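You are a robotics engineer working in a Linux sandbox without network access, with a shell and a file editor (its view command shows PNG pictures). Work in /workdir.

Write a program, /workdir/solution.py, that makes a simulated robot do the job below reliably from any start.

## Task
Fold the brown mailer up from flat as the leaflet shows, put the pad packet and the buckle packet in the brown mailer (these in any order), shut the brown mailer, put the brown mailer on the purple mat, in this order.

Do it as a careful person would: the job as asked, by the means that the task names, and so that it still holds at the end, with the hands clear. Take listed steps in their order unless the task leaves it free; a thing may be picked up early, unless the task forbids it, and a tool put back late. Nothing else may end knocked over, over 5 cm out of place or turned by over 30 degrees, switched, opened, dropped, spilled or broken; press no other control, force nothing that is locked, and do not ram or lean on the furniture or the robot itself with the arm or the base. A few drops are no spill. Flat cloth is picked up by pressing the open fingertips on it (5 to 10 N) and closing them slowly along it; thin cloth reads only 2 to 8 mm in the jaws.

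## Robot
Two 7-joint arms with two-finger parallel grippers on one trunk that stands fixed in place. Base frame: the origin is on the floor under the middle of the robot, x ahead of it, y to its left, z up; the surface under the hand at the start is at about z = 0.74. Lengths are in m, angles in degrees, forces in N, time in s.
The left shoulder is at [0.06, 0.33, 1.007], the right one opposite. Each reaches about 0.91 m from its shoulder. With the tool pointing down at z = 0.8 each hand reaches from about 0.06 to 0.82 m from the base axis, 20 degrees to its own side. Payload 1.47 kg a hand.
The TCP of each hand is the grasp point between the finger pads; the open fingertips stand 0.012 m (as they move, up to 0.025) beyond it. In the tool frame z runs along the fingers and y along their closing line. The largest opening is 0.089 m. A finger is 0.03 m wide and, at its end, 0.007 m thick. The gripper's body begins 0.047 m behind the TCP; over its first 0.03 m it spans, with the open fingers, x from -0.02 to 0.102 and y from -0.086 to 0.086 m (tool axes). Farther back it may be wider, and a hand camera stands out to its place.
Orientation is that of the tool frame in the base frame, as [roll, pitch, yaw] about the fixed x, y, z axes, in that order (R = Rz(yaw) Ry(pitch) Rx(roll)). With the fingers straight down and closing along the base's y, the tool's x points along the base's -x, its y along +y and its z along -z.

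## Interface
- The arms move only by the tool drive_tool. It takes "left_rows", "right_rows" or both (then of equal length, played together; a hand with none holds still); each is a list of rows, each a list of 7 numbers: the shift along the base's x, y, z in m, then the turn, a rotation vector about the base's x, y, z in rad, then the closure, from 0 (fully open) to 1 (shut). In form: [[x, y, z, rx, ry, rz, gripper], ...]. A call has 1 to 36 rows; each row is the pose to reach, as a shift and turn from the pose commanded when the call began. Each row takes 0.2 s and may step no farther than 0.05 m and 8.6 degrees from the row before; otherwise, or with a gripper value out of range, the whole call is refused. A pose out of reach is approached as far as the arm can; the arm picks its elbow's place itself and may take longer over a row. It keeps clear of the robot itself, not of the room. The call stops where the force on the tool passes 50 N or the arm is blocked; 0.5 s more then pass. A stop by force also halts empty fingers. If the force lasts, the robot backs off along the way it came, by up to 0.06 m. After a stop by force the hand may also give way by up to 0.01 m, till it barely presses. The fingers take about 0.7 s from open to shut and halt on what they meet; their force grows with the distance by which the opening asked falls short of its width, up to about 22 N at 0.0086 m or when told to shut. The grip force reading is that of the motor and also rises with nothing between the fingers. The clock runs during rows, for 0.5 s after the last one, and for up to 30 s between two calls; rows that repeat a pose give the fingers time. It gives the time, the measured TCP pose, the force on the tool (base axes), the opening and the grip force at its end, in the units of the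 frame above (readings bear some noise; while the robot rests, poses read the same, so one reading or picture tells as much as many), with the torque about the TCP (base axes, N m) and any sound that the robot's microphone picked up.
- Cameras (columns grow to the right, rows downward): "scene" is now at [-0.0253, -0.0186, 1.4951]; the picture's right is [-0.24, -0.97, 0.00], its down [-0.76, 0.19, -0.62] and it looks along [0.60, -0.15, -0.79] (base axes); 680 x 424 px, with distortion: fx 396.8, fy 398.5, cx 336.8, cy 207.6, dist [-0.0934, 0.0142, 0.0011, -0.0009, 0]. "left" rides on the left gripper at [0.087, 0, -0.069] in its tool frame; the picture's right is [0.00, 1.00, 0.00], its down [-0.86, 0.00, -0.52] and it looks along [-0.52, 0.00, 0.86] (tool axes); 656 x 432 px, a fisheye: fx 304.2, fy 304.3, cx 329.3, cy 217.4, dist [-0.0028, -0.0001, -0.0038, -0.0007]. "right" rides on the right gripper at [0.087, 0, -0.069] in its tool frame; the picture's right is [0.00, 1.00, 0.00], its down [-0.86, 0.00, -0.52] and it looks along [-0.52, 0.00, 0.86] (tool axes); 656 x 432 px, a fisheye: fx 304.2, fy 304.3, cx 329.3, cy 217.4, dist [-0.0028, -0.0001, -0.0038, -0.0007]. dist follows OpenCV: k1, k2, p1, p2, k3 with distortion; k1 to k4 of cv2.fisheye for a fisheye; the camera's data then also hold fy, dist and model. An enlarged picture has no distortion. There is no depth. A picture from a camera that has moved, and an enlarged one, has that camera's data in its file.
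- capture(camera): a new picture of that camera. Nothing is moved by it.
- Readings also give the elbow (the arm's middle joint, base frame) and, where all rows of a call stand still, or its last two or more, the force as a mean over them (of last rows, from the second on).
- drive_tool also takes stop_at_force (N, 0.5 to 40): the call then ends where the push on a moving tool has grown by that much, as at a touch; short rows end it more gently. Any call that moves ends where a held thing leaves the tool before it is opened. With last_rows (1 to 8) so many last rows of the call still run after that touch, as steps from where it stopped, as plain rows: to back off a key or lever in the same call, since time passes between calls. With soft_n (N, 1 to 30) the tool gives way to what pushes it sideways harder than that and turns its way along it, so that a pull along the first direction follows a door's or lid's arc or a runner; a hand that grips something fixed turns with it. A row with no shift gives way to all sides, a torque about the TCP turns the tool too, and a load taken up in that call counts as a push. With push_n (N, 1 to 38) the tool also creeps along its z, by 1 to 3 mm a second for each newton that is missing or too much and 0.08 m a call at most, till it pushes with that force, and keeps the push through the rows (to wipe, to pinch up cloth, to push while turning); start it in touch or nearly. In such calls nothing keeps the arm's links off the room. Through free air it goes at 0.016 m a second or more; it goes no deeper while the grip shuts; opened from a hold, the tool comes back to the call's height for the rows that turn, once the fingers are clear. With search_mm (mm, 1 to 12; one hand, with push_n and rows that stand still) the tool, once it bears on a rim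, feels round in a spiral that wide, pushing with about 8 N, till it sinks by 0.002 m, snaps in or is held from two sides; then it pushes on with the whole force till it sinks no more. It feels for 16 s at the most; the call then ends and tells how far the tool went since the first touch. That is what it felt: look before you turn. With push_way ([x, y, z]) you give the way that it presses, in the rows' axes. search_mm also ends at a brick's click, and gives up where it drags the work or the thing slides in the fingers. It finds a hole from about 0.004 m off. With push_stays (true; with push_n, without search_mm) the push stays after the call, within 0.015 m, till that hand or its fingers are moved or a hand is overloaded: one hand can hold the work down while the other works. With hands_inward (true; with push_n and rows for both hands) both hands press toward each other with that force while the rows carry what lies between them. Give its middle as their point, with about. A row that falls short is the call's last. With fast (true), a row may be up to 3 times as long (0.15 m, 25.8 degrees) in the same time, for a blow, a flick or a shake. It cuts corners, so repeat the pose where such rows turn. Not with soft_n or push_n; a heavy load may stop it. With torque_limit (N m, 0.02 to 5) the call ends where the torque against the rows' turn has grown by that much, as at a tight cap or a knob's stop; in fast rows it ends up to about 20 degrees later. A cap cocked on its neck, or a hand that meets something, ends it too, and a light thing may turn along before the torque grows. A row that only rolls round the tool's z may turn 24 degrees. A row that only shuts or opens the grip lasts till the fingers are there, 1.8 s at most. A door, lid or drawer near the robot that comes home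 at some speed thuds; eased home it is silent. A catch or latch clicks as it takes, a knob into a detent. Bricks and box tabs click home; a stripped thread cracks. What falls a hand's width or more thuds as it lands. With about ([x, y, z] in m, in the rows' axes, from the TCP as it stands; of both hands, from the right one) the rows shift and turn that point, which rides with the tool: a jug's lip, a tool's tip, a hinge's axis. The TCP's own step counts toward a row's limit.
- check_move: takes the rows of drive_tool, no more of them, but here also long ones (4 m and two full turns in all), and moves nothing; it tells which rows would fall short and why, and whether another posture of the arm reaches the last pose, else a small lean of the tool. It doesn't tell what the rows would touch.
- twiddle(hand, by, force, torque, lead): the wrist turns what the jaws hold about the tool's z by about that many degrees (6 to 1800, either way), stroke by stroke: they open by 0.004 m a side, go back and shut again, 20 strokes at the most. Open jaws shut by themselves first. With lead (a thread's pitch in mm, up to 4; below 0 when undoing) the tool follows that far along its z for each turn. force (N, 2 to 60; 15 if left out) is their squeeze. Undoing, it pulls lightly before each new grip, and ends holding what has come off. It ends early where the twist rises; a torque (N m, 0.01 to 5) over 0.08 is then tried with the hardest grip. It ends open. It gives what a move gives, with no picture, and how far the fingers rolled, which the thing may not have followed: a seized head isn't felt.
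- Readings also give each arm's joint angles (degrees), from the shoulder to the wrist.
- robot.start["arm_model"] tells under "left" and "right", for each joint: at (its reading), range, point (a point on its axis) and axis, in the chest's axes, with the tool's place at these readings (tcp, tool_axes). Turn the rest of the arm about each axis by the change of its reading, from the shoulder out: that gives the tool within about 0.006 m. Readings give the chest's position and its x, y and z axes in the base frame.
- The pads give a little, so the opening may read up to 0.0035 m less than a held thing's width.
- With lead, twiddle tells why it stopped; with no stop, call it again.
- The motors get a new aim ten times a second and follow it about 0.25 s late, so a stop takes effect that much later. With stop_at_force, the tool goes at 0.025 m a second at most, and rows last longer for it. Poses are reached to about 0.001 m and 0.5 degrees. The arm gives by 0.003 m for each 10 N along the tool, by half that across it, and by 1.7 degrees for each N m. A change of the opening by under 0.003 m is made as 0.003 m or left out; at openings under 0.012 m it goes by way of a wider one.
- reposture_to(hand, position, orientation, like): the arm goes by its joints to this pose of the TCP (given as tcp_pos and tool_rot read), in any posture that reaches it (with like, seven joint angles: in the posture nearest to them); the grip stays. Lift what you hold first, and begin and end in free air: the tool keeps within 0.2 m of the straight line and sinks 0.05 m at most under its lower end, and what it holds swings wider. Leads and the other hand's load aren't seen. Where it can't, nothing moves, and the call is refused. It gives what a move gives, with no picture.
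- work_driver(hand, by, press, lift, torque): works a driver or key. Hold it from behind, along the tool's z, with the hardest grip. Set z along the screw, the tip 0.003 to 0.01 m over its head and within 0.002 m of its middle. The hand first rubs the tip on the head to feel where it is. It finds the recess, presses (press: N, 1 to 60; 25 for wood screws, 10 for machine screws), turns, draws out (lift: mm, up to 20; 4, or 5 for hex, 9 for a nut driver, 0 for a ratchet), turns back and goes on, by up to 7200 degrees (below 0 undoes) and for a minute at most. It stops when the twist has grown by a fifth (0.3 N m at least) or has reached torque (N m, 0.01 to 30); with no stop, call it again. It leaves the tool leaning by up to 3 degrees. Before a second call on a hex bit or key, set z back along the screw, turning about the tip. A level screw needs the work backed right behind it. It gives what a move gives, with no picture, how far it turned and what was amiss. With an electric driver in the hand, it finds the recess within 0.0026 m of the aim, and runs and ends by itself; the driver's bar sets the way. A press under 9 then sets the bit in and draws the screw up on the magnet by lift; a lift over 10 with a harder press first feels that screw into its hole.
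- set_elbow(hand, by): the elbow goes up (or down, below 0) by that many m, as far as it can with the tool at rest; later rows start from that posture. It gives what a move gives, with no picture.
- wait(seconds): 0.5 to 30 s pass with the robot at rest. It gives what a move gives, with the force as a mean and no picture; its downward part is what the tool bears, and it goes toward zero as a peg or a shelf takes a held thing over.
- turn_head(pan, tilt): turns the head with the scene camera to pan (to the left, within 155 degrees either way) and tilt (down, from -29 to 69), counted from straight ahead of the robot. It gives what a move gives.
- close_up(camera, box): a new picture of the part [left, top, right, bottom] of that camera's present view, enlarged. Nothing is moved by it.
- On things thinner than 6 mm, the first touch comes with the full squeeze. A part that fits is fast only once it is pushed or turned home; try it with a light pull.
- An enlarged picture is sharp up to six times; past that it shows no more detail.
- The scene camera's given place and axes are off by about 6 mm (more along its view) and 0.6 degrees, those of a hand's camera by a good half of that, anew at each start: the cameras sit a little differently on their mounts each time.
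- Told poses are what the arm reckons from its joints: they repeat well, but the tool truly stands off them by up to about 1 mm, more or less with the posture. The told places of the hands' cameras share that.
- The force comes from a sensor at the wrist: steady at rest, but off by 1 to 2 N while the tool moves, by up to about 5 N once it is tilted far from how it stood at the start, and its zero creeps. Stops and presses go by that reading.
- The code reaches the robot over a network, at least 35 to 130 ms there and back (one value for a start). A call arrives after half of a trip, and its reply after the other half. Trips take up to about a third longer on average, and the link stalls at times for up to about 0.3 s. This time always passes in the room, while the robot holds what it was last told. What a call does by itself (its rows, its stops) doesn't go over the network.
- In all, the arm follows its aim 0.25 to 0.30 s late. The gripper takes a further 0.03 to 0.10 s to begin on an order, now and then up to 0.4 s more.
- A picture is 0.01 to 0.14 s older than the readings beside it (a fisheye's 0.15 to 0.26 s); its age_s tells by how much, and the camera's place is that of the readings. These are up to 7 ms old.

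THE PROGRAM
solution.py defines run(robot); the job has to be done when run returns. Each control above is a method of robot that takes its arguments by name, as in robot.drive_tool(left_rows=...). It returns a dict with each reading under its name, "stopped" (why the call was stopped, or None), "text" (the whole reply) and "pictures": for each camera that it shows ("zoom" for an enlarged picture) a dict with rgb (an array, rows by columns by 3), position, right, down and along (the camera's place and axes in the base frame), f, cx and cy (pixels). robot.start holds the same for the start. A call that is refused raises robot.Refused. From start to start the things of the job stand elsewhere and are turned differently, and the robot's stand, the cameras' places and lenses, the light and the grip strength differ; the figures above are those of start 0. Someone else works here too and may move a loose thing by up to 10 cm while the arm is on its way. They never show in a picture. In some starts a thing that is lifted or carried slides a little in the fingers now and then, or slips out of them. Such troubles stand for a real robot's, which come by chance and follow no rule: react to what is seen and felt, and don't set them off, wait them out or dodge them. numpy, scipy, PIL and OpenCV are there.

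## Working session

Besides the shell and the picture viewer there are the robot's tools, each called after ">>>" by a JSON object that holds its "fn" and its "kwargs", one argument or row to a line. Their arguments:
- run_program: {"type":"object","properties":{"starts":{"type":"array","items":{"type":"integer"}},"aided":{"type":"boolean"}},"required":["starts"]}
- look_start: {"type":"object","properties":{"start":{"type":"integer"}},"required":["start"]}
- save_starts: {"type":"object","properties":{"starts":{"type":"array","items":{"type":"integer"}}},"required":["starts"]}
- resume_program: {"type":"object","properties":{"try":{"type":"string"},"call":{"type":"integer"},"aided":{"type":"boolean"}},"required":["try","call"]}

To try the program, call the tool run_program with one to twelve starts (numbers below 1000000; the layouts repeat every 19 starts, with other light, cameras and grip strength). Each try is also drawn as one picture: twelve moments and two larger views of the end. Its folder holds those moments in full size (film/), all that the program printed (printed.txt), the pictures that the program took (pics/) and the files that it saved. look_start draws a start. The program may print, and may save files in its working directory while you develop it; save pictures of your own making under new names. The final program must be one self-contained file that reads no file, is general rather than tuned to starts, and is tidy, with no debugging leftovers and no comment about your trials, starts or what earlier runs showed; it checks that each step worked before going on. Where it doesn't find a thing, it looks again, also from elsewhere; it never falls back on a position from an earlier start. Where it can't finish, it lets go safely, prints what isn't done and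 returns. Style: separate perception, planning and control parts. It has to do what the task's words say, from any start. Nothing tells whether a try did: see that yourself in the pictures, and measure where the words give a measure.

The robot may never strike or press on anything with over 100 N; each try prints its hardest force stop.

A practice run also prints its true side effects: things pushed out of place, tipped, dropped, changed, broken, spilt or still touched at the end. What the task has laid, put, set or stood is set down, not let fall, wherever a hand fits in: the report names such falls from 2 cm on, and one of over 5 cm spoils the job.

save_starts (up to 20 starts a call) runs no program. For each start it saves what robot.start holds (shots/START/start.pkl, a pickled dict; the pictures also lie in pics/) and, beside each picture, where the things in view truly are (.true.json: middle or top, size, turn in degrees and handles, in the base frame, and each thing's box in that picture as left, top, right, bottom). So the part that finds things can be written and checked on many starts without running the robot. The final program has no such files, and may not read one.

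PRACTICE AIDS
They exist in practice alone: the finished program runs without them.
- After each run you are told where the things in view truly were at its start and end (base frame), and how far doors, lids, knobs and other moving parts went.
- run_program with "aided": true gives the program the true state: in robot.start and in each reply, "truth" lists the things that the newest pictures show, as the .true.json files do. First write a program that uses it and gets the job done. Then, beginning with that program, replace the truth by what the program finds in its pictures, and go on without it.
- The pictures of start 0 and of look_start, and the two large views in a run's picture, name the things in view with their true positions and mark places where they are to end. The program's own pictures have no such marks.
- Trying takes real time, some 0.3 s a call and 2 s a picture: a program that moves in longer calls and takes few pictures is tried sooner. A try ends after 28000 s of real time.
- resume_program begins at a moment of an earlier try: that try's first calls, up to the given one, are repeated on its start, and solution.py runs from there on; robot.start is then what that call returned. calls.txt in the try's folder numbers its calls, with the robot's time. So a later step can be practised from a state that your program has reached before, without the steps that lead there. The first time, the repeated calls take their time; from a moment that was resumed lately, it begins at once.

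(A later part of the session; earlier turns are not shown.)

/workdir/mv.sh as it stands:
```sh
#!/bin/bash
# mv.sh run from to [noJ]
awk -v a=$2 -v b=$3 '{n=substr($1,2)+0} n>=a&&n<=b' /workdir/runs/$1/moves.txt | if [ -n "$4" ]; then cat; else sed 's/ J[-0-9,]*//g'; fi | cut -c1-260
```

```bash
cd /workdir && cat src/e_job.py
```

```text
# ================================================================================================
# The job
# ================================================================================================

class Job:
    """The steps of the job, each checked by eye or by feel and tried again where it failed."""

    def __init__(self, robot):
        self.arms, self.eyes = Arms(robot), Eyes(robot)
        self.route = []
        self.steps = [
            ("look the bench over", self.look_over),
            ("lay the blank out", self.lay_out),
            ("measure the blank", lambda: self.calibrate(self.work_place)),
            ("fold the front wall up", self.fold_front),
            ("fold the back wall up", self.fold_back),
            ("fold the right ears in", lambda: self.fold_ears(RIGHT)),
            ("roll the right wall over", lambda: self.roll_side(RIGHT)),
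            ("fold the left ears in", lambda: self.fold_ears(LEFT)),
            ("roll the left wall over", lambda: self.roll_side(LEFT)),
            ("square the walls", self.square_walls),
            ("lock the left wall", lambda: self.lock_side(LEFT)),
            ("lock the right wall", lambda: self.lock_side(RIGHT)),
            ("put the buckle packet in", lambda: self.pack("buckle")),
            ("put the pad packet in", lambda: self.pack("pad")),
            ("fold the tuck flap", self.fold_tuck),
            ("fold the right wing", lambda: self.fold_wing(RIGHT)),
            ("fold the left wing", lambda: self.fold_wing(LEFT)),
            ("shut the lid", self.shut),
            ("put the mailer on the mat", self.dispatch),
        ]
        self.holds = {}
        self.shapes = dict.fromkeys(HAND, "flat")
        self.mat = self.work_place = self.tray_place = self.pivot = self.sighting = None

    def run(self):
        while self.steps:
            self.attempt(self.steps[0][1])
            self.steps.pop(0)

    def attempt(self, step, tries=7):
        for tries_left in reversed(range(tries)):
            try:
                return step()
            except Hitch as hitch:
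                if not tries_left:
                    raise GiveUp(hitch) from hitch
                self.withdraw()

    def withdraw(self, fully=False):
        """Take the hands out of the way. A wall that would spring open stays pinched."""
        arms = self.arms
        for side in HAND:
            if side not in self.holds:
                arms.retreat(side)
        self.let_go(*[side for side, hold in reversed(self.holds.items())
                      if fully or hold is not WALL_PINCH or not arms.on_wall(side)])

    # --- Looking --------------------------------------------------------------------------------

    def find(self, what, finder):
        found = self.eyes.search(finder)
        if found is None:
            raise Hitch(f"the {what} is not in sight")
        return found

    def locate(self):
        """Look at the mailer and take its frame for the moves to come."""
        self.eyes.inspect()
        if not self.eyes.track():
            self.withdraw()
            self.arms.frame = self.find("mailer", self.eyes.find_mailer)
            raise Hitch("the mailer is not where it was")
        self.arms.frame = self.eyes.mailer.place

    def shift_to(self, place):
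        """Take the frame in which the mailer will stand once the hands have moved it."""
        self.arms.frame, self.eyes.mailer = place, Mailer(place, self.eyes.mailer.folds)

    def fold(self, name):
        return self.eyes.mailer.folds.get(name, 0)

    # --- Holding --------------------------------------------------------------------------------

    def hold_down(self, spot, force, posture=None):
        """Press the card on the table with the left hand."""
        arms = self.arms
        if self.holds.get(LEFT) is spot:
            return
        arms.repose(LEFT, spot.moved(-70, -10, 130), posture)
        self.locate()
        arms.follow(LEFT, [spot.moved(z=80)])
        arms.press(LEFT, spot, force)
        self.holds[LEFT] = spot
        self.eyes.assume({"floor": 0})

    def hold_wall(self, side):
        """Pinch a finished side wall."""
        arms = self.arms
        if self.holds.get(side) is WALL_GRIP:
            return
        self.let_go(*HAND)
        above = WALL_GRIP.but(gap=30).backed(75)
        arms.repose(side, above.moved(80, 0, 20).on(side), WIDE_POSTURE)
        self.locate()
        arms.follow(side, on_side(side, [above, above.backed(-25)]))
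        arms.probe({side: [WALL_GRIP.but(gap=30).on(side)]})
        arms.follow(side, on_side(side, [WALL_GRIP.but(gap=gap) for gap in (14, 0, 0, 0)]))
        self.holds[side] = WALL_GRIP
        if not arms.on_wall(side):
            raise Hitch("the wall is not between the fingers")
        self.settle(side, 4)

    def centre_tray(self, tolerance):
        """Leave the finished tray at its place, with the hands off it."""
        if not self.eyes.mailer.place.near(self.tray_place, tolerance, 8):
            self.let_go(*HAND)
            self.hold_wall(RIGHT)
        self.let_go(*HAND)

    def settle(self, side, depth):
        """Bear down on a pinched wall, after drawing the tray to its place if it has strayed."""
        arms, grip = self.arms, self.holds[side].on(side)
        if -side not in self.holds and not arms.frame.near(self.tray_place, 10, 3.5):
            self.shift_to(self.tray_place)
            arms.follow(side, [grip], step=6, swing=2)
        arms.follow(side, [grip.moved(z=-depth)])

    def let_go(self, *sides):
        """Take holding hands off the mailer and out of the way."""
        arms = self.arms
        for side in filter(self.holds.get, sides):
            spot = self.holds.pop(side)
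            if spot is WALL_GRIP or spot is WALL_PINCH:
                eased = arms.aimed(side).but(*arms.relaxed(side).tip)
                opened = eased.but(gap=30 if spot is WALL_GRIP else 84)
                arms.follow(side, [eased, opened, opened, opened.backed(85)])
            else:
                arms.lift(side, 85)
            arms.follow(side, [arms.aimed(side).but(x=170 * side, z=120).moved(y=-15)])
            arms.stand_aside(side)
            if spot is WALL_PINCH:
                self.read_side(side)

    # --- Laying the blank out -------------------------------------------------------------------

    def look_over(self):
        self.arms.clear_view(*HAND)
        self.eyes.face_bench()
        self.choose_places()
        self.calibrate(self.work_place)
        self.arms.clear_view(*HAND)
        self.choose_places()

    def choose_places(self):
        self.mat = self.find("mat", Plan.mat)
        depth, front = self.eyes.plan.free_depth(-200, 160), self.eyes.plan.corners[0, 1]
        self.work_place, self.tray_place = work_place(self.mat, depth, front), tray_place(depth)
        self.pivot = turning_point(self.work_place, depth, front)

    def calibrate(self, place):
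        """Show the blank to all the cameras, from over a place."""
        arms, eyes = self.arms, self.eyes
        self.find("blank", eyes.find_mailer)
        arms.frame, views = place, []
        first, last = CALIBRATION_POSES
        for side in HAND:
            arms.repose(side, first.on(side), WIDE_POSTURE)
        for path in ([first], [Pose((first.tip + last.tip) / 2, aim(155)), last]):
            arms.move({side: on_side(side, path + path[-1:] * 2) for side in HAND},
                      swing=16, fast=True)
            views += [eyes.view(camera) for camera in HAND.values()]
        arms.stand_aside(*HAND)
        if not eyes.calibrate(views):
            raise Hitch("the cameras do not agree on the blank")

    def lay_out(self):
        """Slide the blank to the work place, after taking any packet out of its way."""
        arms, eyes = self.arms, self.eyes
        for tolerance in (12, 20, 20, 20, 25, 30):
            arms.clear_view(*HAND)
            start = self.find("blank", eyes.find_mailer)
            self.route = drag_route(start, self.pivot, self.work_place)
            for name, centre in eyes.plan.packets().items():
                if clearance(centre, self.route) < 45:
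                    self.attempt(lambda: self.park(name, self.pick(name)))
            if start.near(self.work_place, tolerance, 4):
                return
            arms.frame, paths = BENCH, drag_stroke(start, self.pivot, self.work_place)
            for side, path in paths.items():
                arms.repose(side, path[0].moved(z=70))
            arms.move({side: path[:1] * 2 for side, path in paths.items()})
            if self.find("blank", eyes.find_mailer).near(start, 10, 4):
                arms.move(paths, step=3)
        raise Hitch("the blank does not slide")

    def tow(self, place):
        """Draw the mailer to a place by its front wall, unless it is there."""
        arms = self.arms
        self.let_go(*HAND)
        self.locate()
        if arms.frame.near(place, 11, 6):
            return
        over = FRONT_PINCH.but(z=75, gap=50)
        come = [over.moved(90, -15, 45), over.moved(y=-6)]
        arms.follow(RIGHT, come)
        arms.probe({RIGHT: [FRONT_PINCH.but(gap=50).moved(y=-4)]})
        arms.follow(RIGHT, [FRONT_PINCH.but(gap=gap) for gap in (25, 10, 0, 0, 0)])
        self.shift_to(place)
        arms.follow(RIGHT, [FRONT_PINCH], step=6, swing=2)
        arms.follow(RIGHT, [FRONT_PINCH.but(gap=gap) for gap in (10, 30, 50)] + come[::-1])
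        arms.stand_aside(RIGHT)
        self.locate()

    # --- Folding the tray -----------------------------------------------------------------------

    def read_wall(self, name):
        """The front or back wall's angle, read a second time once the mailer has been tracked."""
        eyes, shapes = self.eyes, wall_shapes(name)
        eyes.inspect()
        eyes.read(shapes)
        eyes.track()
        self.arms.frame = eyes.mailer.place
        return eyes.read(shapes)

    def fold_front(self):
        arms = self.arms
        if not self.eyes.mailer.place.near(self.work_place, 32, 6):
            self.lay_out()
        arms.frame = self.eyes.mailer.place
        self.hold_down(FRONT_HOLD, 25)
        if self.fold("front") < 10:
            self.locate()
            arms.repose(RIGHT, FRONT_PEEL.hover().moved(x=90))
            arms.crack(RIGHT, FRONT_PEEL)
            arms.follow(RIGHT, [FRONT_PEEL.hover(z).moved(y=-3) for z in (14, 100)])
            arms.stand_aside(RIGHT)
            self.eyes.assume({"front": 12})
        self.locate()
        arms.repose(RIGHT, FRONT_PEEL.hover().moved(x=90))
        arms.crease(RIGHT, *front_crease(), seconds=4)
        arms.stand_aside(RIGHT)
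        self.let_go(*HAND)
        if self.read_wall("front") < 70:
            raise Hitch("the front wall does not stand")

    def fold_back(self):
        arms, eyes = self.arms, self.eyes
        angle = self.read_wall("back")
        if angle >= 0 and not arms.frame.near(self.work_place, 35, 8):
            self.tow(self.work_place)
        if angle < 25:
            self.hold_down(BACK_HOLD, 20, WIDE_POSTURE)
            self.locate()
            arms.repose(RIGHT, BACK_PEEL.hover().moved(x=60, y=-40))
            arms.crack(RIGHT, BACK_PEEL)
            arms.raise_flap(RIGHT, BACK_PEEL, 95)
            arms.follow(RIGHT, back_release())
            if self.read_wall("back") < 25:
                raise Hitch("the back wall did not come up")
            arms.lift(LEFT, 90)
            arms.follow(LEFT, [FLAP_HOLD.moved(z=90)])
            arms.press(LEFT, FLAP_HOLD, 25)
            self.holds[LEFT] = FLAP_HOLD
        else:
            self.hold_down(FLAP_HOLD, 25)
            arms.repose(RIGHT, Pose((220, 60, 190), aim(0)))
        arms.crease(RIGHT, *back_crease(min(self.fold("back") - 3, 70)), seconds=4)
        arms.stand_aside(RIGHT)
        self.let_go(*HAND)
        if self.read_wall("back") < 82:
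            raise Hitch("the back wall does not stand")
        eyes.read_fold("front", 60, 100, 2)

    def hold_for(self, side):
        """Steady the tray while the hand of a side builds that side."""
        if -side in self.holds:
            return
        if self.shapes[-side] == "rolled":
            self.hold_wall(-side)
        elif side == RIGHT:
            self.tow(self.tray_place._replace(x=self.work_place.x))
            self.hold_down(FLOOR_HOLD, 18, WIDE_POSTURE)
        else:
            self.roll_side(RIGHT)

    def fold_ears(self, side):
        arms, eyes = self.arms, self.eyes
        ears = {1: f"{HAND[side]} back ear", -1: f"{HAND[side]} front ear"}
        self.hold_for(side)
        self.locate()
        for way, name in ears.items():
            if self.fold(name) < 75:
                come, bend, leave = ear_crease(side, way)
                arms.crease(side, come + bend, leave, seconds=3.5)
        if self.shapes[-side] != "rolled":
            arms.follow(side, back_nudge(side, 84))
        arms.stand_aside(side)
        eyes.assume(dict.fromkeys(ears.values(), 92))
        eyes.inspect()
        eyes.read_fold("back", 64, 100, 2)
        eyes.read_fold("front", 64, 100, 2)
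        if min([eyes.read_fold(name, -40, 120, 4) for name in ears.values()]) < 75:
            raise Hitch("an ear does not stay folded")

    def read_side(self, side):
        self.eyes.inspect()
        self.shapes[side] = self.eyes.read({name: roll_folds(side, name) for name in ROLL_SHAPES})
        return self.shapes[side]

    def roll_side(self, side):
        """Roll a side wall over its ears and keep it pinched."""
        arms, peel = self.arms, SIDE_PEEL[side]
        if side in self.holds:
            return
        shape = self.read_side(side)
        self.hold_for(side)
        self.locate()
        if shape in ("flat", "cracked", "sagging"):
            arms.follow(side, [peel.hover()])
            arms.tare(side)
            if shape == "flat":
                arms.crack(side, peel)
            arms.raise_flap(side, peel, 100)
            arms.crease(side, *roll_over(side), seconds=2)
        if shape == "rolled":
            arms.follow(side, [WALL_PINCH.but(z=z, gap=30).on(side) for z in (110, 24)])
            arms.follow(side, [WALL_PINCH.on(side)] * 4)
        else:
            arms.follow(side, roll_gather(side))
            arms.follow(side, roll_home(side))
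        self.holds[side] = WALL_PINCH
        if not arms.on_wall(side):
            raise Hitch("the side wall did not close")
        self.eyes.assume(roll_folds(side, "rolled"))
        if self.holds[-side] is FLOOR_HOLD:
            self.let_go(-side)
        self.settle(side, 6)

    def square_walls(self):
        """Push the front and back walls upright, so that their ears sink under the crests."""
        arms, eyes = self.arms, self.eyes
        self.hold_for(LEFT)
        self.let_go(LEFT)
        self.locate()
        for good_enough in (84, 78):
            arms.follow(LEFT, back_nudge(LEFT, 97) + front_nudge(LEFT, 97))
            arms.stand_aside(LEFT)
            eyes.inspect()
            if min(eyes.read_fold(name, 70, 100, 2) for name in ("back", "front")) >= good_enough:
                return
        raise Hitch("the walls lean outward")

    def lock_side(self, side):
        """Draw the liner's tab into the floor by sliding the pinch down, then press it home."""
        arms = self.arms
        self.roll_side(side)
        for _ in range(9):
            arms.follow(side, [arms.aimed(side).moved(*arms.force(side)[:2] / 2, -2.5)] * 4)
            if arms.heard("click"):
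                break
        else:
            arms.wait(6)
        self.let_go(side)
        if self.shapes[side] == "rolled":
            self.locate()
            arms.follow(side, [CREST_PRESS.moved(z=50).on(side)])
            arms.press(side, CREST_PRESS.on(side), 20)
            self.holds[side] = CREST_PRESS
            arms.wait(2)
            self.let_go(side)
            self.eyes.assume({"front": 90, "back": 90})
        if self.read_side(side) != "rolled":
            raise Hitch("the side wall did not lock")

    # --- Handling the packets -------------------------------------------------------------------

    def obstacles(self, name=None, place=None):
        """Points of the tall things and of the low things, with a packet's close neighbour."""
        plan = self.eyes.plan
        low = [CARD.edges(self.eyes.mailer)[0]]
        tall = np.r_[low[0], plan.leaflet_points[::23] + 90 * Z]
        for other, centre in plan.packets().items():
            if place and other != name and np.linalg.norm(centre - place.origin) < 130:
                neighbour = self.eyes.find_packet(plan, other) or Place(*centre[:2], place.yaw)
                low.append(footprint(other, neighbour))
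        return tall, np.concatenate(low)

    def confirm(self, name, rough):
        """A packet's place by the hand camera. Under glare, two sightings by the head will do."""
        place, clarity = fit_packet(self.eyes.view("left"), name, rough)
        if clarity > CLEAR_EDGES and abs(wrap(place.yaw - rough.yaw, 180)) < 20:
            return place
        earlier, self.sighting = self.sighting, rough.origin
        if earlier is None or np.linalg.norm(earlier - rough.origin) > 5:
            raise Hitch(f"the {name} packet is not where it was")
        return rough

    def pick(self, name):
        """Take a packet in the left hand and lift it off the table. Gives the grasp."""
        arms, eyes = self.arms, self.eyes
        arms.frame = BENCH
        arms.clear_view(LEFT)
        rough = self.find(f"{name} packet", lambda plan: eyes.find_packet(plan, name))
        grasp = choose_grasp(name, rough, self.obstacles(name, rough))
        gap = grasp.opening
        arms.repose(LEFT, grasp.pose(rough.x, rough.y).moved(z=90))
        arms.follow(LEFT, [grasp.pose(rough.x, rough.y).moved(z=35).but(gap=gap)] * 2)
        place = self.confirm(name, rough)
        grasp = grasp._replace(camera=grasp.camera + wrap(place.yaw - grasp.camera, 90))
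        spot = grasp.pose(place.x, place.y).but(gap=gap)
        arms.follow(LEFT, [spot.moved(z=22)])
        arms.probe({LEFT: [spot]})
        held = spot.but(gap=grasp.width - 10)
        arms.follow(LEFT, [held.moved(z=z) for z in (0, 0, 0, 0, 8, CARRYING_HEIGHT)], holding=True)
        if abs(arms.gap(LEFT) - grasp.width) > 5:
            raise Hitch(f"the {name} packet is not in the fingers")
        return grasp

    def set_down(self, pose):
        """Lower the held packet to a pose and let go. Tells whether it got far enough down."""
        arms, start = self.arms, self.arms.aimed(LEFT)
        arms.follow(LEFT, [pose.but(gap=start.gap)], step=5, holding=True, stop_at_force=5)
        if arms.aimed(LEFT).tip[2] > pose.tip[2] + 28:
            arms.follow(LEFT, [start], holding=True)
            return False
        opened = arms.aimed(LEFT).but(gap=arms.gap(LEFT) + 8)
        arms.follow(LEFT, [opened] * 4 + [opened.backed(20), opened.backed(85)])
        return True

    def park(self, name, grasp):
        """Put a held packet down out of the blank's way."""
        arms, plan = self.arms, self.eyes.plan
        others = [centre for other, centre in plan.packets().items() if other != name]
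        spots = free_spots(arms.aimed(LEFT).tip, others, self.route, plan.corners)
        x, y = parking_spot(name, grasp, spots, self.obstacles())
        arms.follow(LEFT, [arms.aimed(LEFT).but(x, y)], step=25, holding=True)
        self.set_down(grasp.pose(x, y))

    def is_packed(self, name):
        self.arms.clear_view(LEFT)
        self.locate()
        return self.eyes.evidence.holds(self.eyes.mailer, name)

    def pack(self, name):
        arms = self.arms
        self.centre_tray(35)
        if self.is_packed(name):
            return
        grasp = self.pick(name)
        if not grasp.enters(name):
            self.park(name, grasp)
            raise Hitch(f"the {name} packet has to be taken in another way")
        self.locate()
        start = arms.aimed(LEFT)
        path, berth = into_tray(name, start, grasp)
        path = [start] + [pose.but(gap=start.gap) for pose in path]
        arms.follow(LEFT, path, step=25, holding=True)
        if self.set_down(berth):
            arms.follow(LEFT, [arms.aimed(LEFT).but(-170, LANE_Y, 120)])
        else:
            arms.follow(LEFT, path[::-1], step=25, holding=True)
            self.set_down(start.moved(z=-CARRYING_HEIGHT))
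        if not self.is_packed(name):
            raise Hitch(f"the {name} packet is not in the mailer")

    # --- Shutting and carrying ------------------------------------------------------------------

    def fold_tuck(self):
        arms = self.arms
        self.hold_wall(LEFT)
        self.locate()
        come, bend, leave = tuck_crease(self.fold("tuck"))
        arms.repose(RIGHT, come[0].moved(x=30), TUCK_POSTURE)
        arms.follow(RIGHT, come)
        arms.crease(RIGHT, bend, leave, seconds=4)
        arms.stand_aside(RIGHT)
        self.eyes.inspect()
        if self.eyes.read_fold("tuck", 0, 100, 4) < 55:
            raise Hitch("the tuck flap does not stay folded")

    def fold_wing(self, side):
        arms = self.arms
        self.hold_wall(-side)
        self.locate()
        come, bend, leave = wing_crease(side)
        arms.repose(side, come[0], WING_POSTURE)
        arms.crease(side, come + bend, leave, seconds=4)
        arms.stand_aside(side)
        self.eyes.inspect()
        if self.eyes.read_fold(f"{HAND[side]} wing", 0, 120, 4) < 78:
            raise Hitch("the wing does not stay folded")

    def shut(self):
        arms = self.arms
        if self.fold("lid") < 84:
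            self.lower_lid()
        felt = self.fold("lid")
        self.locate()
        arms.follow(RIGHT, [SIDE_LOOK.moved(40, 0, 60)] + [SIDE_LOOK] * 3)
        seen = self.eyes.read_lid("right", at_most=max(felt, 81))
        arms.stand_aside(RIGHT)
        if seen < 84:
            raise Hitch("the lid is not shut")

    def lower_lid(self):
        arms, eyes = self.arms, self.eyes
        self.tray_place = self.tray_place._replace(y=min(self.tray_place.y, SHUTTING_Y))
        self.centre_tray(14)
        come, steer, enter, press, leave = lid_shutting()
        arms.repose(RIGHT, CREST_HOLD.moved(80, -10, 60))
        self.locate()
        arms.follow(RIGHT, [CREST_HOLD.moved(*shift) for shift in (
            (30, -10, 50), (5, 0, 12), (0, 0, 3), (0, 0, 0), (0, 0, -3), (0, -1, -6))])
        self.holds[RIGHT] = CREST_HOLD
        arms.repose(LEFT, come[0])
        arms.follow(LEFT, come)
        arms.tare(LEFT)
        arms.follow(LEFT, steer, step=10)
        arms.follow(LEFT, enter, step=2.5)
        folds = {"lid": 35, "tuck": 72}
        if arms.force(LEFT)[2] < 13:
            arms.follow(LEFT, press)
            arms.wait(3)
            folds = {"lid": 90 if arms.force(LEFT)[2] < 11 else 81, "tuck": 88}
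        arms.follow(LEFT, [arms.aimed(LEFT).moved(z=10)] + leave)
        arms.stand_aside(LEFT)
        self.let_go(*HAND)
        eyes.assume(folds)

    def dispatch(self):
        arms, eyes = self.arms, self.eyes
        arms.clear_view(RIGHT)
        self.mat = eyes.search(Plan.mat) or self.mat
        goal = spot_on_mat(self.mat)
        start_lean, end_lean = carrying_lean(eyes.mailer.place), carrying_lean(goal)
        for side, pose in clamp(-40, start_lean, 60).items():
            arms.repose(side, pose, LEANING_POSTURE if side == LEFT else None)
        self.locate()
        start = arms.frame

        def both(pairs):
            arms.move({side: [pair[side] for pair in pairs] for side in HAND}, step=20)

        arms.probe({side: [pose] for side, pose in clamp(-12, start_lean).items()})
        arms.tare(RIGHT)
        both([clamp(squeeze, start_lean) for squeeze in (-2, 4.5, 4.5)])
        if arms.force(RIGHT)[0] < 3:
            raise Hitch("the hands do not bear on the mailer")
        both([clamp(4.5, start_lean, lift) for lift in (3, 8, 14)])
        arms.frame = BENCH
        both([{side: pose.out_of(Place(*(1 - s) * np.array(start) + s * np.array(goal)))
               for side, pose in clamp(4.5, start_lean + s * (end_lean - start_lean), 14).items()}
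              for s in np.linspace(0, 1, 13)[1:]])
        self.shift_to(goal)
        both([clamp(squeeze, end_lean, lift) for squeeze, lift in (
            (4.5, 8), (4.5, 4), (4.5, 1), (4.5, 1), (0, 1), (-4, 1), (-14, 1), (-25, 100))])
        arms.clear_view(*HAND)
        self.locate()
        if not arms.frame.near(eyes.survey().mat() or self.mat, 30, 10):
            raise Hitch("the mailer is not on the mat")


def run(robot):
    job = Job(robot)
    try:
        job.run()
    except Exception as trouble:  # whatever the trouble, the hands must let go
        print(f"Stopped: {trouble}. Not done: {', '.join(what for what, _ in job.steps)}.")
        try:
            job.withdraw(fully=True)
        except (Hitch, robot.Refused) as trouble:
            print(f"The hands could not be taken clear: {trouble}.")
```

```bash
cd /workdir && tail -40 runs/075_start121/log.txt | cut -c1-260; ./mv.sh 075_start121 275 360 | cut -c1-200
```

```text
  #245 read rolled {'RW': 90, 'RC': 80, 'RL': 99}
  #246 track 0.035 err 0.5,-1.2,0.1
  #257 read rolled {'RW': 90, 'RC': 94, 'RL': 85}
#257 t=559 real=1143 put the buckle packet in
  #259 track 0.029 err 0.4,-1.4,0.1
  #261 packet buckle scene 0.84 err 0.8,-0.9,1.0
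  #264 packet buckle left 0.87 err 0.1,-0.2,0.0
  #268 track 0.029 err 0.5,-1.2,0.1
  #275 track 0.029 err 0.3,-1.5,0.1
#275 t=590 real=1191 put the pad packet in
  #276 track 0.029 err 0.3,-1.4,0.1
  #278 packet pad scene 0.80 err 1.1,0.2,0.0
  #281 packet pad left 0.90 err 0.2,-0.3,0.0
  #287 HITCH the pad packet has to be taken in another way
  #292 track 0.029 err 0.5,-1.1,0.2
  #294 packet pad scene 0.72 err 0.6,-1.2,0.0
  #297 packet pad left 0.82 err -0.8,1.5,0.0
  #301 track 0.030 err 0.2,-1.4,0.1
  #303 ['pack'] ['stopped in row 13 (left hand): the held thing left the tool; the commanded pose is now the measured one']
  #303 HITCH the load slipped from the fingers
  #309 track 0.029 err 0.3,-1.3,0.1
  #311 packet pad scene 0.45 err 181.5,45.0,-65.0
  #314 packet pad left 0.59 err 175.6,27.0,-25.0
  #314 HITCH the pad packet is not where it was
  #319 track 0.013 err 11.1,13.9,-19.7
  #321 packet pad scene 0.43 err 148.0,-34.4,75.0
  #324 packet pad scene 0.43 err 145.5,-31.2,69.0
  #327 packet pad scene 0.43 err 146.5,-30.3,70.0
  #330 packet pad scene 0.43 err 145.8,-34.1,65.0
  #332 HITCH the pad packet is not in sight
  #334 track 0.011 err 11.0,13.9,-19.8
  #344 track 0.010 err -1.7,-13.0,-0.2
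  #346 packet pad scene 0.47 err 180.8,39.3,-73.0
  #349 packet pad left 0.41 err 186.0,55.1,-90.0
  #349 HITCH the pad packet is not where it was
  #354 TRACK FAIL 0.561 err -1.7,-13.0,-0.2
  #355 find 58.1,506.8,179.8 err 55.8,34.6,179.3
  #355 HITCH the mailer is not where it was
  #355 HITCH the arm finds no way to its next pose
GIVEUP the arm finds no way to its next pose
#279 repose<pick l -207.9,835.6,101.5 g47.6 F0.1,0.3,0.0 | 
#280 pick<pack l -207.6,835.3,44.7 g73.6 F0.6,0.3,0.0 | 
#282 pick<pack l -208.9,834.6,33.1 g74.1 F0.3,0.4,0.1 | 
#283 probe<pick l -209.2,835.3,10.5 g73.6 F0.4,0.1,0.4 | 
#284 pick<pack l -208.2,834.6,35.1 g47.1 F0.4,0.2,0.1 |  pad -207.0,832.0,-62.0 z34 t0
#285 park<pack l -268.2,667.9,35.5 g47.1 F0.7,0.4,0.3 |  pad -267.0,665.0,-62.0 z35 t0
#286 set_down<park l -267.4,668.0,11.7 g47.1 F0.5,0.3,0.0 | 
#287 set_down<park l -243.5,621.5,77.1 g55.2 F0.4,0.6,0.2 | 
#288 retreat<withdraw l -217.8,572.2,147.7 g67.2 F0.4,0.3,-0.1 | 
#289 _wait_at<clear_view l -430.6,350.1,251.3 g67.2 F0.3,0.3,0.4 | 
#290 repose<_wait_at l -430.2,350.5,250.0 g67.2 F0.3,0.2,0.3 | 
#291 repose<_wait_at r 431.0,349.9,250.0 g0.0 F-0.4,-0.5,-0.1 | 
#295 repose<pick l -265.2,663.7,95.1 g67.2 F0.3,-0.4,0.1 | 
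#296 pick<pack l -265.7,664.0,39.7 g74.3 F0.2,0.1,-0.1 | 
#298 pick<pack l -266.8,666.6,26.9 g74.3 F0.3,-0.1,0.0 | 
#299 probe<pick l -266.5,666.0,5.2 g74.3 F0.3,0.1,0.2 | 
#300 pick<pack l -267.1,666.4,30.0 g47.1 F-0.1,-0.2,-0.5 | 
#302 pack l -265.0,-25.5,30.2 g47.1 F0.4,0.4,0.1 |  pad -263.0,443.0,129.0 z35 t0
#303 pack l -30.2,-3.5,85.8 g36.3 F0.3,0.2,0.1 | 
#304 retreat<withdraw l -19.2,-23.9,172.2 g48.3 F0.5,0.1,0.3 | 
#305 _wait_at<stand_aside l -255.2,-17.0,260.0 g48.3 F0.4,0.1,0.0 | 
#306 repose<_wait_at l -255.4,-17.2,259.8 g48.3 F0.3,0.0,0.2 | 
#307 repose<_wait_at r 255.0,-21.8,259.5 g0.0 F-0.5,-0.6,-0.3 | 
#308 repose<_wait_at l -433.8,-116.7,249.7 g48.3 F0.0,0.0,0.4 | 
#312 repose<pick l -82.6,493.8,105.7 g49.2 F-3.9,0.8,13.8 | 
#313 pick<pack l -78.1,493.9,53.6 g88.1 F0.6,-0.5,20.2 | 
#315 retreat<withdraw l -114.6,507.4,135.1 g88.3 F0.3,-0.1,0.5 | 
#316 _wait_at<clear_view l -429.6,350.2,249.7 g88.3 F0.7,-0.1,0.3 | 
#317 repose<_wait_at l -430.5,349.9,249.5 g88.3 F0.5,0.0,0.6 | 
#318 repose<_wait_at r 430.9,349.9,250.3 g0.0 F-0.1,-0.3,-0.3 | 
#333 repose<hold_wall r 165.5,-45.7,115.5 g0.0 F-0.2,-0.2,-0.4 | 
#335 hold_wall<centre_tray r 85.5,-36.1,72.3 g30.4 F-0.3,-0.5,-0.7 | 
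#336 probe<hold_wall r 85.5,-17.6,25.9 g30.4 F-0.1,-0.4,-0.3 | 
#337 hold_wall<centre_tray r 85.5,-17.4,25.7 g9.7 F-0.2,-0.3,-0.4 | 
#338 settle<hold_wall r 85.3,-17.8,25.7 g9.7 F0.1,-0.4,-0.4 | 
#339 settle<hold_wall r 84.8,-17.7,25.7 g9.7 F2.4,-2.1,8.7 | 
#340 let_go<centre_tray r 85.5,-49.9,104.9 g29.7 F-0.1,-0.3,-0.1 | 
#341 let_go<centre_tray r 170.1,-65.0,119.8 g29.7 F-0.4,-0.6,-0.5 | 
#342 _wait_at<stand_aside r 255.6,-19.7,259.9 g29.7 F0.0,-0.3,-0.2 | 
#343 repose<_wait_at r 255.3,-19.8,260.0 g29.7 F-0.1,-0.6,0.0 | 
#347 repose<pick l -82.0,482.7,97.8 g88.3 F0.3,-0.1,0.2 | 
#348 pick<pack l -82.3,482.3,42.3 g88.3 F0.2,-0.1,0.5 | 
#350 retreat<withdraw l -113.8,503.2,124.0 g88.3 F0.1,0.0,0.3 | 
#351 _wait_at<clear_view l -430.0,349.6,249.6 g88.3 F0.4,0.0,0.3 | 
#352 repose<_wait_at l -430.1,350.1,249.9 g88.3 F0.4,0.0,0.0 | 
#353 repose<_wait_at r 429.5,350.9,249.6 g29.7 F-0.1,-0.3,-0.2 | 
```

View /workdir/runs/075_start121/film.png

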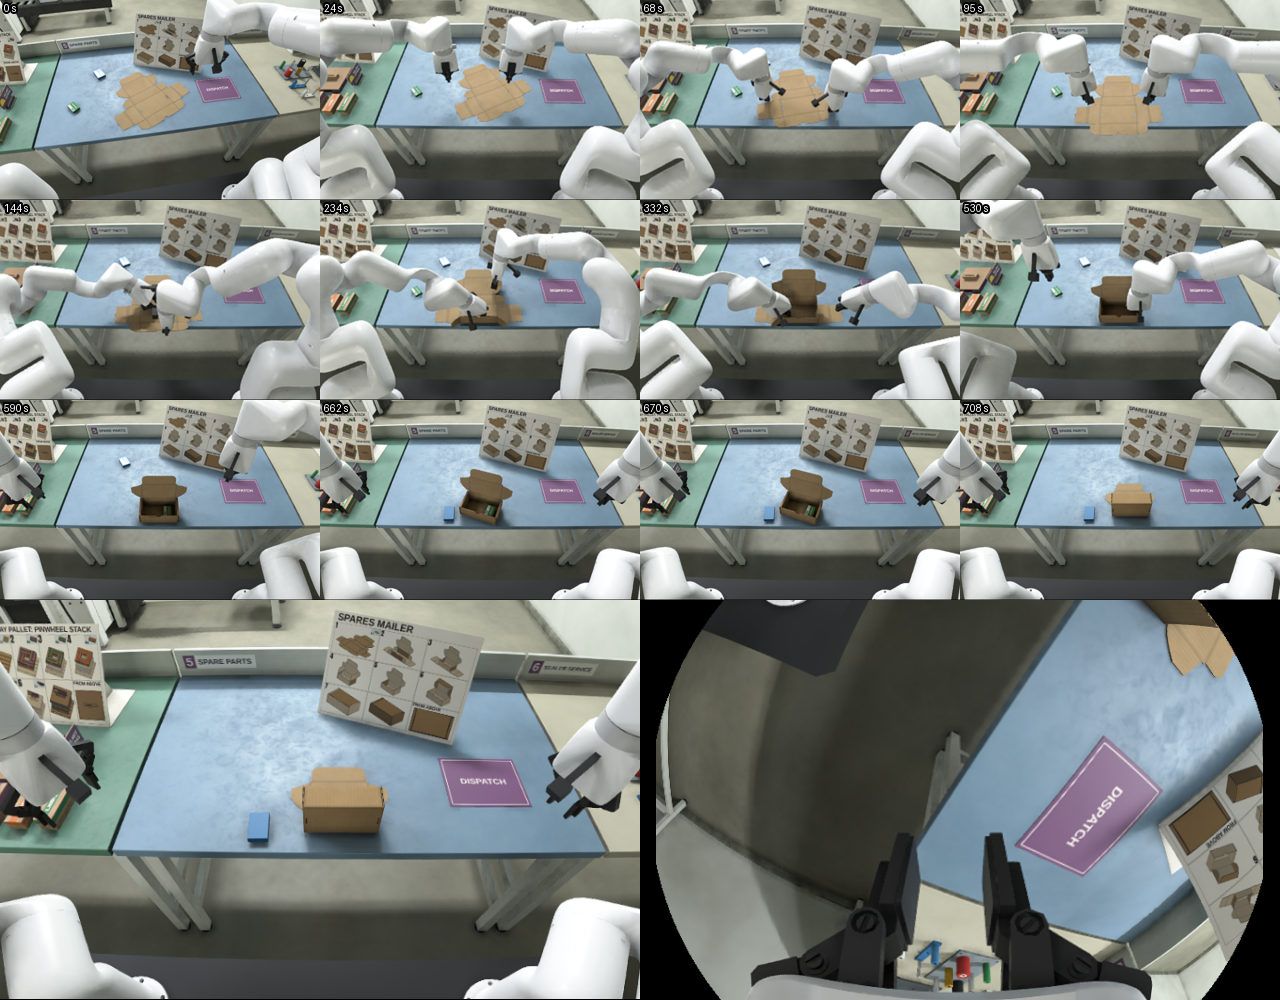

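```bash
cd /workdir && grep -n "def \|^class " src/b_perception.py; cat dev/per.py; cat dev/col2.py | head -60
```

```text
11:def tints(rgb):
17:def packet_colours(warmth, green):
22:def sample(image, pixels, outside=0.0):
26:def disc(radius):
30:def blobs(mask):
37:class View:
40:    def __init__(self, picture, camera, mount):
47:    def remount(self, mount):
51:    def project(self, points):
70:    def onto_table(self, points):
75:    def colours_at(self, points):
80:class CardModel:
83:    def __init__(self, spacing=5):
106:    def label_at(self, points):
110:    def edges(self, mailer):
117:    def silhouette(self, mailer, project, shape):
129:    def hidden(self, mailer, points, eye):
142:class Plan:
147:    def __init__(self, view):
171:    def centre_of(self, mask):
174:    def mat(self):
184:    def free_depth(self, left, right):
189:    def _leaflet(self):
198:    def packets(self):
222:    def _lies_free(self, blob):
229:    def mailer(self, guess, yaws):
246:def match_outline(view, mailer, reach):
282:def outline_errors(view, edges, match):
289:def fit_mailer(views, guess, slack, mounts=None, reaches=(12, 6, 3)):
301:    def unpack(values):
308:    def errors(values):
312:    def costs(values, tolerance):
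325:def fit_packet(view, name, near, reach=30):
332:    def best_at(yaw):
354:class Evidence:
357:    def __init__(self, view, mailer, leaflet=()):
374:    def _silhouette(self, mailer):
377:    def _hull(self, points):
383:    def misfit(self, mailer):
389:    def overlap(self, mailer):
393:    def score(self, mailer):
403:    def holds(self, mailer, name):
411:class Eyes:
416:    def __init__(self, robot):
422:    def view(self, camera):
426:    def zoom(self, points, margin=45):
437:    def survey(self):
441:    def search(self, finder):
454:    def face_bench(self):
458:    def _slack(self):
462:    def find_mailer(self, plan):
476:    def find_packet(self, plan, name):
484:    def inspect(self):
490:    def track(self):
498:    def assume(self, folds):
501:    def read(self, options):
507:    def read_fold(self, name, low, high, step):
510:    def read_lid(self, camera, at_most):
518:    def calibrate(self, hand_views):
import pickle,json,glob,time,sys
for f in ('a_geometry','b_perception'): exec(open(f'/workdir/src/{f}.py').read())
np.set_printoptions(precision=1,suppress=True,linewidth=200)
def tplace(t):
    p=to_bench(t.get('centre',t.get('top'))); return Place(p[0],p[1],wrap(t['yaw']+90))
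def pd(a,b,per=360): return 'None' if a is None else '(%.1f %.1f %.1f)'%(a.x-b.x,a.y-b.y,wrap(a.yaw-b.yaw,per))
def overlay(view,m,im=None,col=(255,255,0)):
    im=view.rgb.copy() if im is None else im
    p=CARD.edges(m)[0]; vis=~CARD.hidden(m,p,view.eye)
    for u,v in view.project(p[vis]):
        if 0<=u<im.shape[1]-1 and 0<=v<im.shape[0]-1: im[int(round(v)),int(round(u))]=col; im[int(round(v)),int(round(u))-1]=col
    return im
def show(ims,cols=3,scale=1,fn='/workdir/pics/t.png'):
    ims=[cv2.resize(np.uint8(np.clip(i,0,255)),None,fx=scale,fy=scale,interpolation=cv2.INTER_AREA) for i in ims]
    ims=[np.dstack([i]*3) if i.ndim==2 else i for i in ims]
    h=max(i.shape[0] for i in ims); w=max(i.shape[1] for i in ims); W=np.zeros((h*((len(ims)+cols-1)//cols),w*cols,3),np.uint8)
    for j,i in enumerate(ims): W[j//cols*h:j//cols*h+i.shape[0],j%cols*w:j%cols*w+i.shape[1]]=i
    cv2.imwrite(fn,W[:,:,::-1])
def shot(k):
    s=pickle.load(open(f'/workdir/shots/{k}/start.pkl','rb')); T={}
    for f in glob.glob(f'/workdir/shots/{k}/pics/*.true.json'): T.update({t['name']:t for t in json.load(open(f))['things']})
    return s,T
_w=open('/workdir/dev/wrap.py').read(); exec(_w[_w.index('TN={'):_w.index('class Spy')])
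def load(f):
    d=pickle.load(open(f,'rb')); cam=f.split('_')[-1][:-4]; cam='scene' if cam=='zoom' else cam
    return View(d['pic'],cam,d['mounts'][cam]),Mailer(Place(*d['place']),d['folds']),true_mailer(d['all']),d
import functools
for f in ('a_geometry','b_perception','c_planning','d_control'): exec(open(f'/workdir/src/{f}.py').read())
from scipy.spatial import ConvexHull
tip_len=fingertip_length
src=open('/workdir/dev/col.py').read()
exec(src[src.index('def samples'):src.index('SAM=')]); exec(src[src.index('@functools'):src.index('def clear')])
SAM=[samples(p.outline) for p in PANELS.values()]
def clear(q,folds,skip=()):
    res=[]; Hd=hand(round(q.gap))
    for n,S,A,t in zip(PANELS,SAM,*Mailer(BENCH,folds).transforms()):
        p=((S@A.T+t)-q.tip)@q.axes
        for m,(v,E) in Hd.items():
            if n in skip and m[:3] in ('fin','rib'): continue
            res.append((round(float((p@E[:,:3].T+E[:,3]).max(1).min()-1.5),1),n,m))
    res+=[(round(float((v@q.axes.T+q.tip)[:,2].min()),1),'table',m) for m,(v,E) in Hd.items() if m[:3] not in('fin','rib')]
    return min(res)
TRAY={'front':90,'back':90,**{f'{w} {n}':90 for w in HAND.values() for n in ('wall','crest','liner','front ear','back ear')}}
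```

```bash
cd /workdir && grep -n "" runs/075_start121/states.txt | tail -25 | cut -c1-330; ls runs/075_start121/pics | tail -25
```

```text
1:{'n': 0, 'what': 'look the bench over', 'shapes': {-1: 'flat', 1: 'flat'}, 'work': [0.0, 456.0, 0.0], 'tray': [0.0, 456.0, 0.0], 'place': [0.0, 460.0, 0.0], 'folds': {'front': 0.0, 'back': 0.0, 'lid': 0.0, 'tuck': 0.0, 'left front ear': 0.0, 'left back ear': 0.0, 'left wall': 0.0, 'left crest': 0.0, 'left liner': 0.0, 'left wi
2:{'n': 22, 'what': 'lay the blank out', 'shapes': {-1: 'flat', 1: 'flat'}, 'work': [0.0, 460.0, 0.0], 'tray': [0.0, 460.0, 0.0], 'place': [83.50916215208576, 566.8937188771712, 27.291956818812725], 'folds': {'front': 0.0, 'back': 0.0, 'lid': 0.0, 'tuck': 0.0, 'left front ear': 0.0, 'left back ear': 0.0, 'left wall': 0.0, 'left 
3:{'n': 36, 'what': 'measure the blank', 'shapes': {-1: 'flat', 1: 'flat'}, 'work': [0.0, 460.0, 0.0], 'tray': [0.0, 460.0, 0.0], 'place': [-0.4106762314378894, 465.64773426077545, 1.7313843716144086], 'folds': {'front': 0.0, 'back': 0.0, 'lid': 0.0, 'tuck': 0.0, 'left front ear': 0.0, 'left back ear': 0.0, 'left wall': 0.0, 'le
4:{'n': 51, 'what': 'fold the front wall up', 'shapes': {-1: 'flat', 1: 'flat'}, 'work': [0.0, 460.0, 0.0], 'tray': [0.0, 460.0, 0.0], 'place': [0.43856098407099886, 465.02054165254464, 1.6122670082776156], 'folds': {'front': 0.0, 'back': 0.0, 'lid': 0.0, 'tuck': 0.0, 'left front ear': 0.0, 'left back ear': 0.0, 'left wall': 0.0
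5:{'n': 83, 'what': 'fold the back wall up', 'shapes': {-1: 'flat', 1: 'flat'}, 'work': [0.0, 460.0, 0.0], 'tray': [0.0, 460.0, 0.0], 'place': [0.15472178587030558, 471.1228051601479, 2.287013673838977], 'folds': {'front': 92.0, 'back': 0.0, 'lid': 0.0, 'tuck': 0.0, 'left front ear': -25.0, 'left back ear': 0.0, 'left wall': 0.0
6:{'n': 125, 'what': 'fold the right ears in', 'shapes': {-1: 'flat', 1: 'flat'}, 'work': [0.0, 460.0, 0.0], 'tray': [0.0, 460.0, 0.0], 'place': [1.4289549642121349, 468.91832217320496, 0.46637285322811134], 'folds': {'front': 76.0, 'back': 84.0, 'lid': 0.0, 'tuck': 0.0, 'left front ear': -25.0, 'left back ear': -25.0, 'left wal
7:{'n': 144, 'what': 'roll the right wall over', 'shapes': {-1: 'flat', 1: 'flat'}, 'work': [0.0, 460.0, 0.0], 'tray': [0.0, 460.0, 0.0], 'place': [2.109310776265963, 469.38322829083734, 0.45106535641169554], 'folds': {'front': 82.0, 'back': 86.0, 'lid': 0.0, 'tuck': 0.0, 'left front ear': -25.0, 'left back ear': -25.0, 'left wa
8:{'n': 169, 'what': 'fold the left ears in', 'shapes': {-1: 'flat', 1: 'flat'}, 'work': [0.0, 460.0, 0.0], 'tray': [0.0, 460.0, 0.0], 'place': [2.106185122521614, 469.5823903373864, 0.47305873587362796], 'folds': {'front': 82.0, 'back': 86.0, 'lid': 0.0, 'tuck': 0.0, 'left front ear': -25.0, 'left back ear': -25.0, 'left wall':
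9:{'n': 180, 'what': 'roll the left wall over', 'shapes': {-1: 'flat', 1: 'flat'}, 'work': [0.0, 460.0, 0.0], 'tray': [0.0, 460.0, 0.0], 'place': [2.714345018173335, 469.92420871488133, 0.41288622142899817], 'folds': {'front': 86.0, 'back': 86.0, 'lid': 0.0, 'tuck': 0.0, 'left front ear': 96.0, 'left back ear': 104.0, 'left wall
10:{'n': 200, 'what': 'square the walls', 'shapes': {-1: 'flat', 1: 'flat'}, 'work': [0.0, 460.0, 0.0], 'tray': [0.0, 460.0, 0.0], 'place': [1.7288284863813208, 470.9352668043213, 0.3668364988166075], 'folds': {'front': 86.0, 'back': 86.0, 'lid': 0.0, 'tuck': 0.0, 'left front ear': 96.0, 'left back ear': 104.0, 'left wall': 90.0
11:{'n': 211, 'what': 'lock the left wall', 'shapes': {-1: 'rolled', 1: 'flat'}, 'work': [0.0, 460.0, 0.0], 'tray': [0.0, 460.0, 0.0], 'place': [2.3454142734003476, 471.442150977642, 0.40242615238650775], 'folds': {'front': 94.0, 'back': 92.0, 'lid': 0.0, 'tuck': 0.0, 'left front ear': 96.0, 'left back ear': 104.0, 'left wall': 
12:{'n': 236, 'what': 'lock the right wall', 'shapes': {-1: 'rolled', 1: 'flat'}, 'work': [0.0, 460.0, 0.0], 'tray': [0.0, 460.0, 0.0], 'place': [2.4520478818622045, 471.40788301566755, 0.41669479608695564], 'folds': {'front': 90.0, 'back': 90.0, 'lid': 0.0, 'tuck': 0.0, 'left front ear': 96.0, 'left back ear': 104.0, 'left wall
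13:{'n': 257, 'what': 'put the buckle packet in', 'shapes': {-1: 'rolled', 1: 'rolled'}, 'work': [0.0, 460.0, 0.0], 'tray': [0.0, 460.0, 0.0], 'place': [2.524255503631052, 470.794302691726, 0.5577661136502626], 'folds': {'front': 90.0, 'back': 90.0, 'lid': 0.0, 'tuck': 0.0, 'left front ear': 96.0, 'left back ear': 104.0, 'left w
14:{'n': 275, 'what': 'put the pad packet in', 'shapes': {-1: 'rolled', 1: 'rolled'}, 'work': [0.0, 460.0, 0.0], 'tray': [0.0, 460.0, 0.0], 'place': [2.4947658955359757, 470.86604430952536, 0.5826106418365743], 'folds': {'front': 90.0, 'back': 90.0, 'lid': 0.0, 'tuck': 0.0, 'left front ear': 96.0, 'left back ear': 104.0, 'left w
367_zoom.png
369_scene.json
369_scene.png
370_zoom.json
370_zoom.png
372_scene.json
372_scene.png
373_zoom.json
373_zoom.png
375_scene.json
375_scene.png
377_zoom.json
377_zoom.png
387_zoom.json
387_zoom.png
388_scene.json
388_scene.png
389_zoom.json
389_zoom.png
392_left.json
392_left.png
397_zoom.json
397_zoom.png
398_scene.json
398_scene.png
```

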